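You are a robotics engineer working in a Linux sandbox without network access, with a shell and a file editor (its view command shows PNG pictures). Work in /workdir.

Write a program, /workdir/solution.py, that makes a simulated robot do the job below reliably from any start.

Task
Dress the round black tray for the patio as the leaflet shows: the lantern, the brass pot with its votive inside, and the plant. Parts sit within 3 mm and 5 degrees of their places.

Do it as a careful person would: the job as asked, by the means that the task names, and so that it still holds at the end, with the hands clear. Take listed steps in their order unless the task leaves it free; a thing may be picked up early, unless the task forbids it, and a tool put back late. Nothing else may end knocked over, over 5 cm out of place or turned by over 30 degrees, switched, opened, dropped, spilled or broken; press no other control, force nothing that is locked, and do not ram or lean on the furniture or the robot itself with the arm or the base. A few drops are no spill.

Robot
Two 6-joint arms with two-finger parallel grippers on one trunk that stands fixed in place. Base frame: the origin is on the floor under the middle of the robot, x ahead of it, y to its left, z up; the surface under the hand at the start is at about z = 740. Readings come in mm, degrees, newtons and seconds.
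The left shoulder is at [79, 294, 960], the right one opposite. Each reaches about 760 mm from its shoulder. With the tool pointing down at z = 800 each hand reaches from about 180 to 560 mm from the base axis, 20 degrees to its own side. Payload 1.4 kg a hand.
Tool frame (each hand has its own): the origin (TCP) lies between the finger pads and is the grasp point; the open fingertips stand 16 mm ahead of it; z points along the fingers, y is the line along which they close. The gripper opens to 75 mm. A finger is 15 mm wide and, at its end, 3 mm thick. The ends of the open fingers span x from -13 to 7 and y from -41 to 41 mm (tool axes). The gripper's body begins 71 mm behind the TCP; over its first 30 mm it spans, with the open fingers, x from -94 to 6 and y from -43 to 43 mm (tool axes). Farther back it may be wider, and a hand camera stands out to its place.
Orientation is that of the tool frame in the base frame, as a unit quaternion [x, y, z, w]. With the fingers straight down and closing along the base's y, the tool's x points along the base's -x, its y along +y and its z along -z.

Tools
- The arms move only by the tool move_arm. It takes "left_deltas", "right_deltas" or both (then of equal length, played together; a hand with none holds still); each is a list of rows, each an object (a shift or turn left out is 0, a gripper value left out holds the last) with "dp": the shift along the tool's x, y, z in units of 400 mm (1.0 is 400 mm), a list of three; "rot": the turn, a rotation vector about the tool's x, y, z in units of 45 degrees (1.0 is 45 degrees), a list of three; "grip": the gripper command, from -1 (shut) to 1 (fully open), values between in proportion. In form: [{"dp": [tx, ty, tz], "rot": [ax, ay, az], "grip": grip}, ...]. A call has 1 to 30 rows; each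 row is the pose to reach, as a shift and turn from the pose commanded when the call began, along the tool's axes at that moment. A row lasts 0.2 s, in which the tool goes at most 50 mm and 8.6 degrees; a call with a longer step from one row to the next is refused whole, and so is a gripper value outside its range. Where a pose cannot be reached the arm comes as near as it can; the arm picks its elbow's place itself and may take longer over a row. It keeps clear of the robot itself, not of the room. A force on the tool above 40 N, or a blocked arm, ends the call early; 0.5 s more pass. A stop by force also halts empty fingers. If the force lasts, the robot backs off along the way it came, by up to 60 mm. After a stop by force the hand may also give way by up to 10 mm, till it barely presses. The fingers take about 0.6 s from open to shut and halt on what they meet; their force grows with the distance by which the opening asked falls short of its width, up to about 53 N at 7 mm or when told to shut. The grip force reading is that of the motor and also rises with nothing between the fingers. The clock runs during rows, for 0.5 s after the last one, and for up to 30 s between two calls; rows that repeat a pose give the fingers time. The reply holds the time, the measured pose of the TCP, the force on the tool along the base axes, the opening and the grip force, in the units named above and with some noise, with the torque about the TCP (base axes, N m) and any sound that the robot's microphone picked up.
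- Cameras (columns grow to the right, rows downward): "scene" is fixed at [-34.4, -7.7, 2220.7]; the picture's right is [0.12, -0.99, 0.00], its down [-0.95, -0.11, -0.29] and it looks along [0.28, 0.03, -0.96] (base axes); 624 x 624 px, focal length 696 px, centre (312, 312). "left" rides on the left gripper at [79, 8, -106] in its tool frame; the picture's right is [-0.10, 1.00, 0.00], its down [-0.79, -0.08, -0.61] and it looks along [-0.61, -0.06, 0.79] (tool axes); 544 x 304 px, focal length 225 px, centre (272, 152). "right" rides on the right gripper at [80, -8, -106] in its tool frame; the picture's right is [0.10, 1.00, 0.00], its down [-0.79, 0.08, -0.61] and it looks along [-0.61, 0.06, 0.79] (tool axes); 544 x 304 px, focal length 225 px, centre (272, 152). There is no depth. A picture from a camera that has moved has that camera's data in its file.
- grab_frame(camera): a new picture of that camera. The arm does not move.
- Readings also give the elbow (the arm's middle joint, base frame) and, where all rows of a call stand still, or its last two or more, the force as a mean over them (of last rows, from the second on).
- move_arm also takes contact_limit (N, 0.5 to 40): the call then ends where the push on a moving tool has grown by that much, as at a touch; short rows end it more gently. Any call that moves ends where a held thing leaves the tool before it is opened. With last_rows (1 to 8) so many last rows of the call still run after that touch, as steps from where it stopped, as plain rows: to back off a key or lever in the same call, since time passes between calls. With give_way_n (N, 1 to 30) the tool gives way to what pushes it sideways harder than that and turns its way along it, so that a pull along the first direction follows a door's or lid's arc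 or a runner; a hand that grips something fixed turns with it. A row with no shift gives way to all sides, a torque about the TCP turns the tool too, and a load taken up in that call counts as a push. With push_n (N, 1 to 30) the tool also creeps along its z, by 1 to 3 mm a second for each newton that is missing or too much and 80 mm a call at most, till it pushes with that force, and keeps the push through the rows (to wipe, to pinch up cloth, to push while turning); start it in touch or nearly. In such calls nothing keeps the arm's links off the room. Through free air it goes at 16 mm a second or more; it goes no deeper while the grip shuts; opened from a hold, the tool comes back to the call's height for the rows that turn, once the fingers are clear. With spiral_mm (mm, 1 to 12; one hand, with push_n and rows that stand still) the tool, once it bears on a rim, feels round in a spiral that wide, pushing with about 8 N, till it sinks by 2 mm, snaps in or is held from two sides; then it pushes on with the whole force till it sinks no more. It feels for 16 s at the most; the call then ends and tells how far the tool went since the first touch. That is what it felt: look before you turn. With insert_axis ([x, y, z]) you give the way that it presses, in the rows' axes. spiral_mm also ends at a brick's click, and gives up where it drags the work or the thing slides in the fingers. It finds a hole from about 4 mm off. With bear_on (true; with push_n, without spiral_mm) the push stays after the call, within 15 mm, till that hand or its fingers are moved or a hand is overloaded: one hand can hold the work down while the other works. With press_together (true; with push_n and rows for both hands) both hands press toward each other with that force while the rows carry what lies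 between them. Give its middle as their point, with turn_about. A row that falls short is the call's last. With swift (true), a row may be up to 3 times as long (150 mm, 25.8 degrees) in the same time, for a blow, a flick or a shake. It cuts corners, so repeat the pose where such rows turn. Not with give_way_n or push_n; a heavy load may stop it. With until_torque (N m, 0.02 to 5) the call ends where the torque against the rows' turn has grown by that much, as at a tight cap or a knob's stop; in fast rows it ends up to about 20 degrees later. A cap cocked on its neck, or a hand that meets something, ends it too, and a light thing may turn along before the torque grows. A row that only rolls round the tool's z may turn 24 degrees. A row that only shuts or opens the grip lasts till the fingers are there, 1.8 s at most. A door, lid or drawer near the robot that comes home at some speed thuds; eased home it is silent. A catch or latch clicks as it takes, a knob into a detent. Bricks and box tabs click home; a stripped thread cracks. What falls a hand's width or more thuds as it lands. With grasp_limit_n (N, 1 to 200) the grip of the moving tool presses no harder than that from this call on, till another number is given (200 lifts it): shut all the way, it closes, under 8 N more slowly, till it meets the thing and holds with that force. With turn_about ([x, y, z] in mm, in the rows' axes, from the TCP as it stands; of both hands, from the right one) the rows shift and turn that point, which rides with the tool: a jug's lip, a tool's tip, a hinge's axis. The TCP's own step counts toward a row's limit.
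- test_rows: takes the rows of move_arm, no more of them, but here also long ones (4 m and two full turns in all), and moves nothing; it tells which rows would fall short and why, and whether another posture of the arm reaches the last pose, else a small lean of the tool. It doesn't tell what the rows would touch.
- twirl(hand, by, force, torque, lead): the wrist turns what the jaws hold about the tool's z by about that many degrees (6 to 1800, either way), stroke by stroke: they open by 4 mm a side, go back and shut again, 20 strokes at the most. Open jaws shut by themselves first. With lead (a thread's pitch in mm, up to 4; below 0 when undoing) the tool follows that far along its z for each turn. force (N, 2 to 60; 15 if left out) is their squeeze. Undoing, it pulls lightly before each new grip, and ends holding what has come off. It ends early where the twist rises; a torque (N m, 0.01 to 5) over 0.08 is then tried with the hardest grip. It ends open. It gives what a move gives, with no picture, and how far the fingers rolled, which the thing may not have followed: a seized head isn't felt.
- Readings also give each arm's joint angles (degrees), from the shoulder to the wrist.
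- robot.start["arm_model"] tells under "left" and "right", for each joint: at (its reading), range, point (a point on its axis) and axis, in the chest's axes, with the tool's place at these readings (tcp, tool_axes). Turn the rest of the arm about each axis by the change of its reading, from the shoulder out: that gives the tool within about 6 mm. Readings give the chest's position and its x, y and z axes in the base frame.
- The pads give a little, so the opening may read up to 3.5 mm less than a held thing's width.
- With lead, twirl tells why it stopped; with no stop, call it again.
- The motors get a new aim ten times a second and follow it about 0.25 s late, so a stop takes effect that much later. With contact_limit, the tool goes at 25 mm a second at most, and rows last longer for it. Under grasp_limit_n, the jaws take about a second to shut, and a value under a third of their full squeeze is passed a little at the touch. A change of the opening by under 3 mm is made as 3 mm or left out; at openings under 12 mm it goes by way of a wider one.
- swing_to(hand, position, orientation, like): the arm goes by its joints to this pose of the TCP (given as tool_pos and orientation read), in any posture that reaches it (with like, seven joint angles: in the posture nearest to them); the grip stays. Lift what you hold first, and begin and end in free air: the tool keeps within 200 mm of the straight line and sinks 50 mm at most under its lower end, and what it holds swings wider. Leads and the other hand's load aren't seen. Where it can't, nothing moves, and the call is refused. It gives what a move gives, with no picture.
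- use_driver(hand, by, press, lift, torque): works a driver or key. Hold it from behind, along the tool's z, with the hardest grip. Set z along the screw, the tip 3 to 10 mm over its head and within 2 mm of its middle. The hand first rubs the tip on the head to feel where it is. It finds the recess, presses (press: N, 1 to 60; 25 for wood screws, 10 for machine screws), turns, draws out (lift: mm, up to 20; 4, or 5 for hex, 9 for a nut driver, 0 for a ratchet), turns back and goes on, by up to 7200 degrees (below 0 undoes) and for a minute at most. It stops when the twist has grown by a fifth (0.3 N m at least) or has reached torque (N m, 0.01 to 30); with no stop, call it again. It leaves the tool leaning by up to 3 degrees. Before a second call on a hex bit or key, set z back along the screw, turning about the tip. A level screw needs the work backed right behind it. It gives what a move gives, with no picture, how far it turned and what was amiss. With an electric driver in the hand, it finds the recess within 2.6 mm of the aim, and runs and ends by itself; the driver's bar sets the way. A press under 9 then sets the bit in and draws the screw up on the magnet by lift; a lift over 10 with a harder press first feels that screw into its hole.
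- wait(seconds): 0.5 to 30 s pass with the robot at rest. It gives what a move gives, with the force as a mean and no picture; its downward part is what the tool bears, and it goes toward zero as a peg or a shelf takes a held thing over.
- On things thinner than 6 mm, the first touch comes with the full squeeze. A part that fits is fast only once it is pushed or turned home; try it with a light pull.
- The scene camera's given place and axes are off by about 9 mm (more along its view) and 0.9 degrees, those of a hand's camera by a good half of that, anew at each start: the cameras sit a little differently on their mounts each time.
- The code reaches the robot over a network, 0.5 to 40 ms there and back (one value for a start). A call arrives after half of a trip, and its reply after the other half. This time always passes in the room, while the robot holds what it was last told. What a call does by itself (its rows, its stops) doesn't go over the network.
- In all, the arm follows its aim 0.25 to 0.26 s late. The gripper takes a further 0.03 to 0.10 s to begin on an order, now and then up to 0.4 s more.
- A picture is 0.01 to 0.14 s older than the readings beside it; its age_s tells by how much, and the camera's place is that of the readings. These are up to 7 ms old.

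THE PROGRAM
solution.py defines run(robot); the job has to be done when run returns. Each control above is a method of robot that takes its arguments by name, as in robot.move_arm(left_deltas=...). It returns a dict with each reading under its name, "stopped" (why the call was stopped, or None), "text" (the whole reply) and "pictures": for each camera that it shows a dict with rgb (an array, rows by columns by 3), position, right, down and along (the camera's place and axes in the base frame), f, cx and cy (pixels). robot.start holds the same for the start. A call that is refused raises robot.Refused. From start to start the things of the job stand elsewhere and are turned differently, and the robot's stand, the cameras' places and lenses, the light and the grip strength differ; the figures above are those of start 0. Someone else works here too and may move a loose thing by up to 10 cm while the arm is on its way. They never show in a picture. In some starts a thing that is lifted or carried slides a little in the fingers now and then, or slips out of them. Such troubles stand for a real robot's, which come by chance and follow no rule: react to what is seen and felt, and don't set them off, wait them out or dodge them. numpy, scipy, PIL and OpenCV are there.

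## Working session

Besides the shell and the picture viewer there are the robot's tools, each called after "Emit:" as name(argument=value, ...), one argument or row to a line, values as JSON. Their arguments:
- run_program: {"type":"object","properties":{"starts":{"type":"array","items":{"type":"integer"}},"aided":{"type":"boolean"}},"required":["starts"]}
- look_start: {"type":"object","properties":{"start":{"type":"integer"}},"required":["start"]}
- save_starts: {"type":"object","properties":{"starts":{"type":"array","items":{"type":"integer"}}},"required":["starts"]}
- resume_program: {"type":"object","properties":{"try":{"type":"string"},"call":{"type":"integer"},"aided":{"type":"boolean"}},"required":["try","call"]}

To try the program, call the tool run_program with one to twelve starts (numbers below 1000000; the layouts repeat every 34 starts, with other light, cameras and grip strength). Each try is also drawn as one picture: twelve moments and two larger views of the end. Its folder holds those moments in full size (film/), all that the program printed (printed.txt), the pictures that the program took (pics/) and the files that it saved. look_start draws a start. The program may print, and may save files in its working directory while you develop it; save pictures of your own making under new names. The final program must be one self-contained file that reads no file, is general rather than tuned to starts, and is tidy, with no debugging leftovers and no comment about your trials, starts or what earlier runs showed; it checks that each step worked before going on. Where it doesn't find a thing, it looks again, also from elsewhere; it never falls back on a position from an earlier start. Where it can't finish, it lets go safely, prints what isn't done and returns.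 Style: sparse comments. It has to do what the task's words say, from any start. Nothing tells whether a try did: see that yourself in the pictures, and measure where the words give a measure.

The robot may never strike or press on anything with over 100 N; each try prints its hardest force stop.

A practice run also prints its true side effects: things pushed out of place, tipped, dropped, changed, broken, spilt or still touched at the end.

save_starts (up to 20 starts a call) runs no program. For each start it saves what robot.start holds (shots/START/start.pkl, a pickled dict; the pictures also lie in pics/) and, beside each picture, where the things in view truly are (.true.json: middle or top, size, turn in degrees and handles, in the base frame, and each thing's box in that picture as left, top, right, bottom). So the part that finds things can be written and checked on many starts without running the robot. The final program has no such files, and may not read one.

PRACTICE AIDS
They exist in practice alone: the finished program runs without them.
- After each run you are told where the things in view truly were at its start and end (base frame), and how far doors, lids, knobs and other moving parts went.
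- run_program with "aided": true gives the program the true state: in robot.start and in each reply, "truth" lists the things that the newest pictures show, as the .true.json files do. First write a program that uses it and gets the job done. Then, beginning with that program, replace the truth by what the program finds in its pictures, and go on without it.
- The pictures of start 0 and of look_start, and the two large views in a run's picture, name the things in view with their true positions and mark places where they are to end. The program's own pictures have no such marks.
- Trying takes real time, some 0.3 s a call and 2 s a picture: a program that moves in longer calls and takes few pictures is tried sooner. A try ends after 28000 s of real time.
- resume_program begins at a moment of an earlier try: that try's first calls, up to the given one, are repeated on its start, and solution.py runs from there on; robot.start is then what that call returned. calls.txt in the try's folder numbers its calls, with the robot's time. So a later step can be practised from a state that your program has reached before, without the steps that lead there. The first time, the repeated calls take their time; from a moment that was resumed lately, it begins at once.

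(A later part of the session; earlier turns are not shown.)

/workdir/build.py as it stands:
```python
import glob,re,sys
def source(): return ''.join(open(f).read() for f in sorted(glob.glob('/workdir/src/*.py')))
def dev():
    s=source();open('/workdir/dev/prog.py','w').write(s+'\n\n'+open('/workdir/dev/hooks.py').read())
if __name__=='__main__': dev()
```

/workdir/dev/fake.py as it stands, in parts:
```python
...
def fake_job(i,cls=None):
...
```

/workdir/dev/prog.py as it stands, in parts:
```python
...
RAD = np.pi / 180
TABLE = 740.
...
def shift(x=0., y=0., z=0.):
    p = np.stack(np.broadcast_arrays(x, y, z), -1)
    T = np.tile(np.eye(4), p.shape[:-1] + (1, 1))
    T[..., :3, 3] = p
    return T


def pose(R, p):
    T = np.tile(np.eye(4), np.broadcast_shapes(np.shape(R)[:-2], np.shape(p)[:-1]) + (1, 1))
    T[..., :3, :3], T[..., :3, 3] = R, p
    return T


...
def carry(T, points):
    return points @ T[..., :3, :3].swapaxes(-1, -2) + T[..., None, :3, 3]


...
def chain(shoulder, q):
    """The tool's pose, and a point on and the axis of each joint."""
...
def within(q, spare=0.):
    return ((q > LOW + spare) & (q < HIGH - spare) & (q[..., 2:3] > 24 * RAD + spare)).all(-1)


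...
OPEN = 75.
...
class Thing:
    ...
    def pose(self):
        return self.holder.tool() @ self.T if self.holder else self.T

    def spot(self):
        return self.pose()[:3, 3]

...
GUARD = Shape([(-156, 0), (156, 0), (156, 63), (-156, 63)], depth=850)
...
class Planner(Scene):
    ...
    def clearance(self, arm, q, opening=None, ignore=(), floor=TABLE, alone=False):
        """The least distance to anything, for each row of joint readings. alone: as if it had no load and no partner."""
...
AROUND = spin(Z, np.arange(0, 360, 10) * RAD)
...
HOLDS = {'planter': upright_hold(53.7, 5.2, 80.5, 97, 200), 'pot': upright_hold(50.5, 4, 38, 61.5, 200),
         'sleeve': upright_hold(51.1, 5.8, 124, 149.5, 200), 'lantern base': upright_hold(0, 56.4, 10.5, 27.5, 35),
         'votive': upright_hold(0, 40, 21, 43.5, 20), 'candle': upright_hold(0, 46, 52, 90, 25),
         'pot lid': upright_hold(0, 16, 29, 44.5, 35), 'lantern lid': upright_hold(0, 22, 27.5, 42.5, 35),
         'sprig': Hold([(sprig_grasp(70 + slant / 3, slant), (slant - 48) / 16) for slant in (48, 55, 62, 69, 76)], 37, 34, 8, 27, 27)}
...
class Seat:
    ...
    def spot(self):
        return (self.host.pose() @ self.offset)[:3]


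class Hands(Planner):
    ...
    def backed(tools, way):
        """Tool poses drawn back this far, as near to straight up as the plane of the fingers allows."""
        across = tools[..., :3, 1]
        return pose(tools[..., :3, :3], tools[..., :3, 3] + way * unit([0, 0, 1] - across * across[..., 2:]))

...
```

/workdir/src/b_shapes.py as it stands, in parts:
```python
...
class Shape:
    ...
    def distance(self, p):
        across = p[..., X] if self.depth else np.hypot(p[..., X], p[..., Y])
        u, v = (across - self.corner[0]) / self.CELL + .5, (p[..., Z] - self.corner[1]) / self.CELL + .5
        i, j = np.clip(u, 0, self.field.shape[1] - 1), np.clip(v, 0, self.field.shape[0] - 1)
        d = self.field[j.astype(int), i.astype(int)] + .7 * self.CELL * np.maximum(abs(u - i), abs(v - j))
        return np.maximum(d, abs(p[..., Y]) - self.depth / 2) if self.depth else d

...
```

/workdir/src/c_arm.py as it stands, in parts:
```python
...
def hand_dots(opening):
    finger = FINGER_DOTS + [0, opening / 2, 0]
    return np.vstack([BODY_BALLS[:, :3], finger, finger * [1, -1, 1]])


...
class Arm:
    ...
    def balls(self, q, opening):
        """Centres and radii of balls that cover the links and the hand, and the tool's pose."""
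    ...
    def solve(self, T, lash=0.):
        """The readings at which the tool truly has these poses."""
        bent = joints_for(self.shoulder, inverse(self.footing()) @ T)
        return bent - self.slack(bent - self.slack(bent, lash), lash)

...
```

View /workdir/pics/a.png

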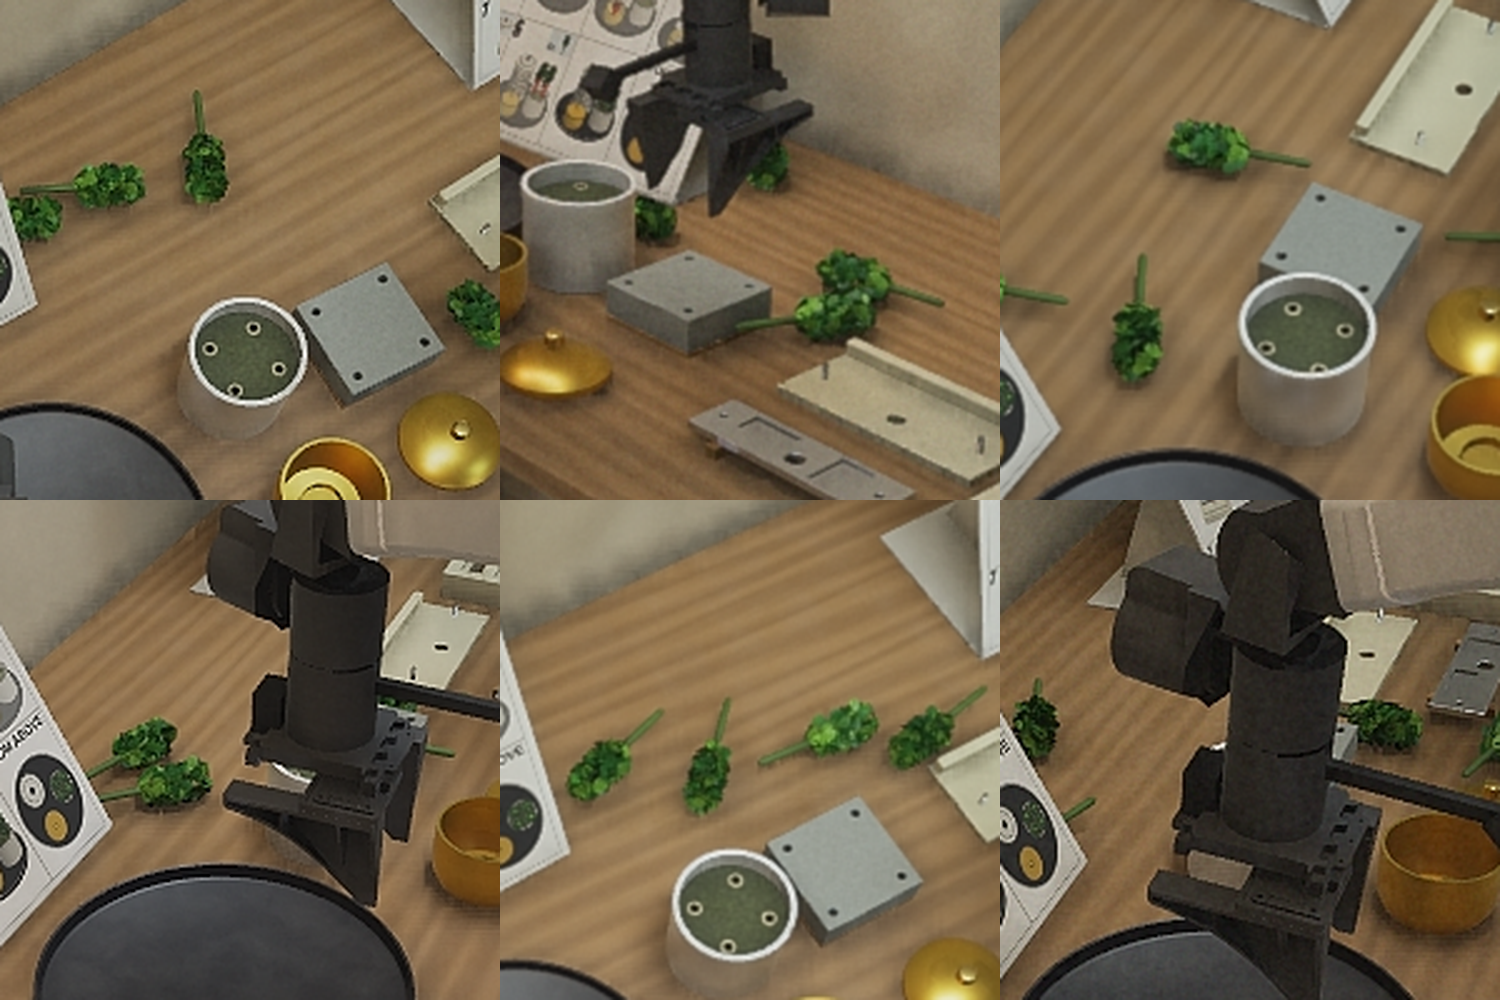

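```bash
cd /workdir && grep -v "^    \[" runs/012_start0/log.txt | grep -E "look|moved|over|down|placed|gripped|lifted" | cut -c1-170 | sed -n '1,110p'
```

```text
[85] look 1 left lane:285/87 tray:70/61 pott:78/99 slee:105/90 vote:44/93 cane:20/100
[87] look 2 left lane:350/67 tray:20/95 vote:63/79
[89] look 3 left lane:349/2 tray:19/100 vote:55/78
[92] look 4 left tray:135/100 leat:33/91 land:50/82 pott:21/100 plar:88/93 vote:53/83
[94] look 5 left tray:29/100 leat:39/95 land:88/86 slee:95/94 vote:37/73 cane:40/100
[96] look 6 left lane:293/87 tray:24/100 leat:28/96 slee:60/93 vote:41/83 cane:32/100
[99] look 7 left lane:352/81 leat:27/100 land:161/81 slee:33/94 vote:97/90
[101] look 8 left lane:351/73 land:144/86 leat:22/100 slee:28/93 vote:105/81
[103] gripped lantern base 55.5
[104] look 9 left lane:304/63 land:152/81 leat:17/100 vote:110/76
[106] look 10 left lane:304/70 land:165/82 leat:21/100 slee:21/100 vote:105/83
[106] lifted lantern base 55.5 [-0.4  -0.01  0.26 -0.3   0.4   0.25]
[109] look 11 left tray:35/66 lane:300/72 leat:34/68 pott:26/77 plar:143/98 sprg:14/93 sprg:14/79
[109] over lantern base [ 1.45  2.8  28.7 ] 0.91
[111] look 12 left tray:50/70 lane:304/72 leat:24/96 pott:30/40 plar:125/100 sprg:14/79
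[111] over lantern base [ 1.55  1.82 12.48] 0.34
[113] look 13 left tray:50/68 lane:304/74 leat:20/100 pott:26/42 plar:71/100 sprg:14/79
[113] over lantern base [1.47 1.22 3.5 ] 0.18
[115] look 14 left tray:51/55 lane:304/73 pott:26/54 leat:18/100 plar:46/96 sprg:14/71
[115] down lantern base [ 0.67  0.98 -1.01] 0.03
[118] look 15 left lane:346/73 tray:68/68 leat:29/79 pott:16/100 plar:145/98
[118] placed lantern base [ 0.85  1.19 -1.35] 0.08
[120] look 16 left vote:90/91 tray:89/89 leat:37/78 lane:230/87 slee:133/87
[122] look 17 left vote:111/100 tray:75/76 leat:25/72 slee:95/77 lane:228/88
[124] moved tray 0.6 0.82 [ 6.44  0.6  -0.12  0.28 -0.27 -0.34]
[124] look 18 left vote:126/98 tray:51/82 leat:24/79 slee:70/89 lane:228/80
[126] gripped votive 42.0
[127] look 19 left vote:101/84 tray:54/78 leat:26/85 slee:59/83 lane:228/76
[129] look 20 left vote:93/92 tray:78/63 leat:29/83 slee:67/91 lane:240/80
[129] lifted votive 39.0 [ 0.4   0.1  -0.76  0.33 -2.08 -1.58]
[131] moved votive 0.24 0.64 [-0.15 -2.1   5.62 -0.85  1.41  0.04]
[131] moved tray 0.35 0.94 [-4.43  2.9   2.18  0.16 -0.71  1.72]
[131] look 21 left pott:253/93 vote:96/64 tray:130/94 leat:19/100 lane:177/92 potd:28/57 sprg:16/81
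[131] over votive [ 1.59  0.06 63.64] 0.49
[133] look 22 left pott:253/98 vote:94/32 tray:123/77 leat:17/100 lane:147/79 potd:25/64 sprg:16/69
[133] over votive [-1.34  0.73 20.21] 0.26
[135] look 23 left pott:242/96 vote:94/26 tray:123/73 leat:16/100 lane:145/88 potd:25/60 sprg:16/81
[135] over votive [-0.66 -0.16 11.66] 0.28
[137] look 24 left pott:204/94 vote:71/37 tray:123/72 leat:16/100 lane:145/79 potd:24/58 sprg:16/62
[137] down votive [-0.42  0.42  2.07] 0.17
[140] look 25 left vote:102/60 tray:117/86 pott:267/96 leat:15/100 lane:129/82 potd:27/67 sprg:16/69
[140] placed votive [0.09 0.63 3.95] 3.3
[142] look 26 left cane:53/100 leat:45/73 tray:23/100 lane:68/94 pott:15/100
[144] look 27 left cane:86/100 leat:42/90
[146] look 28 left cane:100/100 leat:38/89
[148] gripped candle 45.2
[149] look 29 left cane:85/71 leat:34/85
[151] look 30 left cane:84/73 leat:38/89
[151] lifted candle 45.2 [-0.89  0.04 -1.74 -0.64  0.73 -1.63]
[153] look 31 left lane:187/89 cane:83/57 tray:57/88 leat:39/92 pott:25/100 plar:265/91 blok:97/79
[153] over candle [ 0.74  2.34 50.57] 0.46
[155] look 32 left lane:201/75 cane:84/65 tray:54/85 leat:34/94 pott:53/100 plar:241/92 blok:98/80
[155] over candle [ 0.4   0.46 34.47] 0.16
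[157] look 33 left lane:199/80 cane:84/60 tray:51/76 leat:31/100 pott:62/100 plar:224/95 blok:98/79
[157] over candle [-1.35  1.48 22.76] 0.43
[159] look 34 left lane:231/71 cane:49/39 tray:44/75 leat:28/100 pott:61/98 plar:199/96 blok:50/62
[159] down candle [-0.69  0.61  1.98] 0.15
[162] look 35 left cane:69/86 tray:66/85 leat:52/94 lane:169/73 pott:16/100 plar:268/90 blok:97/77
[162] placed candle [-0.05  0.26  1.92] 1.58
[164] look 36 left slee:197/100 tray:65/95 lane:87/86 cane:28/82
[166] look 37 left slee:289/96 tray:39/82 leat:51/100 lane:41/78
[168] look 38 left slee:295/93 tray:36/83 leat:48/100 lane:34/91
[170] gripped sleeve 6.5
[171] look 39 left slee:248/94 tray:32/84 leat:60/100 lane:24/79
[173] look 40 left slee:249/95 tray:38/74 leat:60/98 lane:33/94
[173] lifted sleeve 6.5 [-3.04  1.57  0.49 -0.98 -0.02 -1.52]
[176] look 41 left slee:248/80 tray:28/100 leat:14/100 plar:248/93 blok:94/93 potd:40/78 sprg:18/78 sprg:14/79
[176] over sleeve [-3.74  0.68 95.75] 1.16
[178] look 42 left slee:248/71 tray:35/74 pott:23/100 plar:292/91 blok:98/96 potd:31/65
[178] over sleeve [-0.92 -0.48 21.24] 0.28
[180] look 43 left lane:14/100 slee:249/75 tray:36/64 pott:42/100 plar:294/91 blok:98/93 potd:31/65
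[180] over sleeve [-1.38  0.17 10.53] 0.3
[182] look 44 left lane:17/100 slee:241/81 tray:38/66 pott:50/100 plar:303/90 blok:98/95 potd:30/53
[182] down sleeve [ 0.36 -0.71  0.67] 0.13
[185] look 45 left slee:289/89 tray:33/82 leat:29/72 plar:281/92 cane:21/90 blok:97/97 potd:37/62
[185] placed sleeve [ 0.17 -0.75  0.62] 0.11
[188] look 46 right potd:96/93 blok:140/79 sprg:20/95 sprg:20/100
[190] look 47 right potd:130/77 blok:104/83
[192] look 48 right potd:134/78 blok:95/86
[194] gripped pot lid 16.7
[195] look 49 right potd:132/83 blok:89/85
[197] look 50 right potd:132/86 blok:95/85
[197] lifted pot lid 16.7 [ 0.08  0.37 -0.04 -1.1  -2.28 -0.43]
[200] look 51 right pott:68/100 potd:130/71 tray:41/95 leat:21/67 plar:183/79 lane:23/100 slee:179/74 land:85/81
[200] over pot lid [ 0.71 -0.64 34.58] 0.89
[202] look 52 right pott:68/100 potd:131/84 tray:40/95 leat:18/72 plar:165/85 lane:30/97 slee:185/71 land:82/87
[202] over pot lid [ 0.02  0.5  21.58] 0.28
[204] look 53 right potd:131/88 tray:49/100 plar:167/84 lane:33/94 slee:135/66 land:80/89
[204] over pot lid [-1.14 -0.69  6.13] 0.38
[206] look 54 right potd:131/89 tray:54/94 plar:162/85 lane:34/100 slee:107/68 land:80/88
[206] down pot lid [-0.36  0.36  0.08] 0.38
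[209] look 55 right potd:130/85 tray:68/97 plar:175/81 lane:38/100 slee:158/80 land:83/86
[209] placed pot lid [-0.45  0.17  0.89] 0.56
[213] look 56 left land:106/92 tray:25/68 leat:35/100
[215] look 57 left land:166/79
[217] look 58 left land:177/81
[219] gripped lantern lid 23.0
[220] look 59 left land:173/76
[222] look 60 left land:175/69
[222] lifted lantern lid 23.0 [-0.94  0.06 -0.35 -0.32  0.21 -0.09]
[225] look 61 left land:173/75 tray:67/99 leat:29/100 potd:63/71 plar:22/100
[225] over lantern lid [-0.33  1.01 34.2 ] 0.72
[227] look 62 left land:173/77 tray:70/100 leat:28/100 potd:64/77 plar:18/100
[227] over lantern lid [ 1.21 -0.27 22.85] 0.51
[229] look 63 left land:173/77 tray:70/99 leat:28/100 potd:66/76 plar:15/100 pott:14/0
[229] over lantern lid [ 0.84 -1.32 11.55] 0.34
[231] look 64 left land:173/76 tray:70/100 leat:28/100 potd:68/74 pott:15/0
[231] down lantern lid [-0.47 -1.12 -0.24] 0.2
[234] look 65 left land:170/80 tray:81/99 leat:27/100 potd:67/76 plar:36/100
[234] placed lantern lid [-0.58 -1.24  0.38] 0.15
```

```bash
cd /workdir && cat > t21.py <<'E'
import sys,time,collections;sys.path.insert(0,'/workdir/dev')
import build;build.dev()
from fake import *
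for i,n in ((29,'lantern lid'),(30,'lantern base')):
    j=fake_job(i)
    for m,s in j.seats.items():
        if m==n: break
        j.parts[m].T=shift(*s.spot())
    t=j.parts[n];arm=j.left;h=HOLDS[n]
    for g,_ in h.grasps[:5]:
        tools=t.pose()@AROUND@g;o=[]
        for T in tools:
            q=arm.solve(j.backed(T,np.array([0,h.depth+25])[:,None]))
            if within(q,2*RAD).all():
                ar=carry(shift(z=-797)@chain(arm.shoulder,q)[0],hand_dots(OPEN));r=arm.balls(q,75)[1];d=(GUARD.distance(ar)-np.maximum(r[9:],6.5))
                o.append((round(q[0,5]/RAD),round(d.min()),int(d.min(0).argmin()),round(j.clearance(arm,q,h.opening,[t],TABLE,True).min())))
        print(n,round(np.arcsin(-g[2,0])/RAD),o)
E
python t21.py
```

```text
lantern lid -15 [(25, 28, 18, -6), (18, 27, 22, -5), (12, 20, 22, -5), (5, 15, 22, -4), (-2, 10, 22, -1), (-8, 6, 22, 2), (-15, 3, 44, -12), (-22, -2, 52, -34), (-29, -8, 60, -54), (-36, -12, 70, -74), (-43, -12, 70, -72), (-50, -16, 68, -89), (-58, -17, 80, -92), (-66, -22, 66, -111), (-75, -27, 78, -132), (-85, -34, 64, -158), (-95, -37, 74, -172), (-106, -36, 73, -170), (113, -30, 136, -144), (101, -12, 126, -72), (90, -10, 134, -66), (80, -8, 134, -56), (71, -4, 134, -38), (62, 2, 134, -14), (54, 10, 134, -1), (46, 15, 86, -4), (39, 21, 86, -5), (32, 27, 86, -5)]
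lantern lid 0 [(31, 14, 18, -25), (22, 14, 18, -25), (14, 14, 18, -25), (6, 12, 81, -25), (-2, 8, 81, -25), (-10, 3, 44, -25), (-18, -3, 52, -38), (-26, -13, 82, -74), (-35, -14, 70, -78), (-43, -12, 70, -72), (-52, -12, 68, -74), (-61, -11, 66, -69), (-70, -18, 78, -98), (-79, -17, 64, -93), (-89, -28, 64, -138), (-99, -29, 62, -140), (-110, -29, 61, -140), (105, -14, 134, -78), (94, -14, 146, -78), (84, -12, 146, -72), (75, -8, 146, -58), (65, -4, 146, -38), (56, 3, 146, -25), (48, 11, 146, -25), (39, 15, 18, -25)]
lantern lid 8 [(34, 2, 18, -38), (25, 2, 18, -38), (16, 2, 18, -38), (7, 2, 18, -38), (-2, 1, 81, -38), (-11, 0, 81, -36), (-20, -11, 82, -67), (-29, -16, 82, -90), (-39, -15, 82, -84), (-48, -12, 68, -72), (-57, -11, 68, -68), (-67, -15, 66, -84), (-77, -14, 66, -80), (-87, -22, 64, -114), (-97, -22, 64, -110), (-107, -20, 61, -102), (112, -12, 132, -70), (102, -16, 134, -88), (92, -16, 146, -90), (82, -14, 146, -82), (72, -10, 146, -66), (62, -5, 146, -44), (53, 2, 18, -38), (43, 2, 18, -38)]
lantern lid 16 [(38, -12, 18, -74), (28, -12, 18, -74), (18, -12, 18, -74), (8, -13, 18, -76), (-2, -13, 18, -76), (-12, -14, 18, -78), (-22, -18, 82, -97), (-32, -20, 82, -102), (-43, -16, 82, -90), (-53, -12, 70, -72), (-63, -12, 66, -74), (-74, -12, 66, -70), (-84, -17, 64, -92), (-95, -17, 54, -92), (-105, -14, 54, -82), (110, -13, 144, -76), (100, -19, 134, -100), (90, -20, 146, -106), (79, -18, 146, -94), (69, -13, 146, -76), (58, -6, 146, -52), (48, -12, 18, -74)]
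lantern lid 24 [(42, -29, 18, -140), (31, -29, 18, -140), (20, -29, 18, -140), (9, -30, 18, -142), (-2, -30, 18, -142), (-13, -30, 18, -144), (-25, -30, 18, -144), (-36, -22, 82, -114), (-47, -18, 82, -96), (-59, -12, 66, -70), (-70, -11, 66, -68), (-81, -14, 64, -78), (-92, -14, 64, -78), (-103, -12, 54, -70), (108, -16, 124, -90), (98, -22, 134, -114), (87, -24, 146, -120), (76, -20, 146, -104), (65, -14, 146, -82), (53, -15, 18, -82)]
lantern base -15 [(3, 16, 18, -26), (-3, 16, 18, -25), (-9, 16, 18, -22), (-16, 11, 22, -18), (-22, 5, 70, -13), (-28, -2, 70, -32), (-34, -8, 70, -56), (-41, -12, 70, -74), (-48, -16, 70, -86), (-55, -17, 74, -92), (-62, -25, 76, -124), (-70, -30, 2, -144), (-79, -40, 2, -186), (78, -30, 0, -144), (69, -25, 140, -124), (61, -16, 130, -90), (54, -16, 134, -86), (47, -12, 134, -74), (40, -8, 134, -56), (34, -2, 134, -32), (27, 5, 134, -13), (21, 11, 90, -18), (15, 16, 18, -22), (9, 16, 18, -26)]
lantern base 0 [(3, -3, 18, -42), (-4, -3, 18, -42), (-12, -3, 18, -42), (-20, -3, 18, -42), (-28, -8, 82, -54), (-36, -12, 82, -74), (-44, -16, 82, -88), (-52, -18, 82, -96), (-60, -18, 82, -96), (-69, -16, 62, -90), (-78, -32, 72, -150), (-88, -36, 72, -170), (-98, -36, 71, -170), (-109, -36, 71, -170), (108, -36, 135, -170), (97, -36, 136, -170), (87, -32, 136, -150), (77, -16, 126, -90), (68, -18, 146, -96), (59, -18, 146, -96), (51, -16, 146, -88), (43, -12, 146, -74), (35, -8, 146, -54), (27, -3, 18, -42), (19, -3, 18, -42), (11, -3, 18, -42)]
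lantern base 8 [(4, -16, 18, -86), (-5, -16, 18, -86), (-14, -16, 18, -86), (-23, -16, 18, -86), (-31, -16, 18, -86), (-40, -18, 82, -98), (-50, -20, 82, -106), (-59, -21, 82, -108), (-68, -20, 82, -102), (-78, -16, 62, -88), (-88, -26, 74, -128), (-98, -32, 62, -154), (-109, -37, 62, -172), (107, -33, 126, -156), (97, -26, 138, -128), (87, -16, 126, -88), (77, -20, 146, -102), (67, -21, 146, -108), (58, -20, 146, -106), (49, -18, 146, -98), (39, -16, 18, -86), (30, -16, 18, -86), (21, -16, 18, -86), (13, -16, 18, -86)]
lantern base 16 [(-16, -30, 18, -144), (-26, -30, 18, -144), (-36, -30, 18, -144), (-46, -30, 18, -146), (-57, -30, 18, -146), (-67, -24, 82, -120), (-78, -21, 82, -108), (-88, -16, 62, -88), (-98, -24, 62, -118), (-109, -29, 62, -140), (108, -24, 126, -118), (97, -16, 132, -90), (87, -21, 146, -108), (76, -24, 146, -120), (66, -30, 18, -146), (56, -30, 18, -144), (45, -30, 18, -144), (35, -30, 18, -144), (25, -30, 18, -144), (15, -30, 18, -144)]
lantern base 24 [(-77, -27, 82, -132), (-88, -22, 82, -114), (-99, -16, 68, -90), (-109, -22, 62, -112), (108, -16, 130, -90), (98, -22, 146, -114), (87, -27, 146, -132), (75, -29, 146, -140)]
```

```bash
cd /workdir; ls; ls src dev runs; wc -l src/*.py
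```

```text
build.py
dev
ed.py
lg.sh
pics
rp.py
runs
shots
solution.py
src
start0
t1.py
t10.py
t11.py
t12.py
t13.py
t14.py
t15.py
t16.py
t17.py
t18.py
t19.py
t2.py
t20.py
t21.py
t22.py
t23.py
t24.py
t25.py
t26.py
t27.py
t3.py
t4.py
t5.py
t6.py
t7.py
t8.py
t9.py
tab.py
tmp
tools_m.py
dev:
E.pkl
__pycache__
base.py
exp_plant.py
expl.py
fake.py
fit0.py
harness.py
hooks.py
kin.py
ov.py
prog.py

runs:
003_start2
004_start0
005_start0
006_start0
006_start7
007_start2
008_start2
009_start7
010_start0
010_start13
010_start19
011_start0
012_start0
013_start0
014_start0
015_start0
015_start7
016_start0
017_start0

src:
a_geom.py
b_shapes.py
c_arm.py
d_vision.py
e_scene.py
f_plan.py
g_hands.py
h_sprigs.py
i_job.py
  195 src/a_geom.py
  181 src/b_shapes.py
  231 src/c_arm.py
  223 src/d_vision.py
  310 src/e_scene.py
  178 src/f_plan.py
  157 src/g_hands.py
   82 src/h_sprigs.py
   91 src/i_job.py
 1648 total
```

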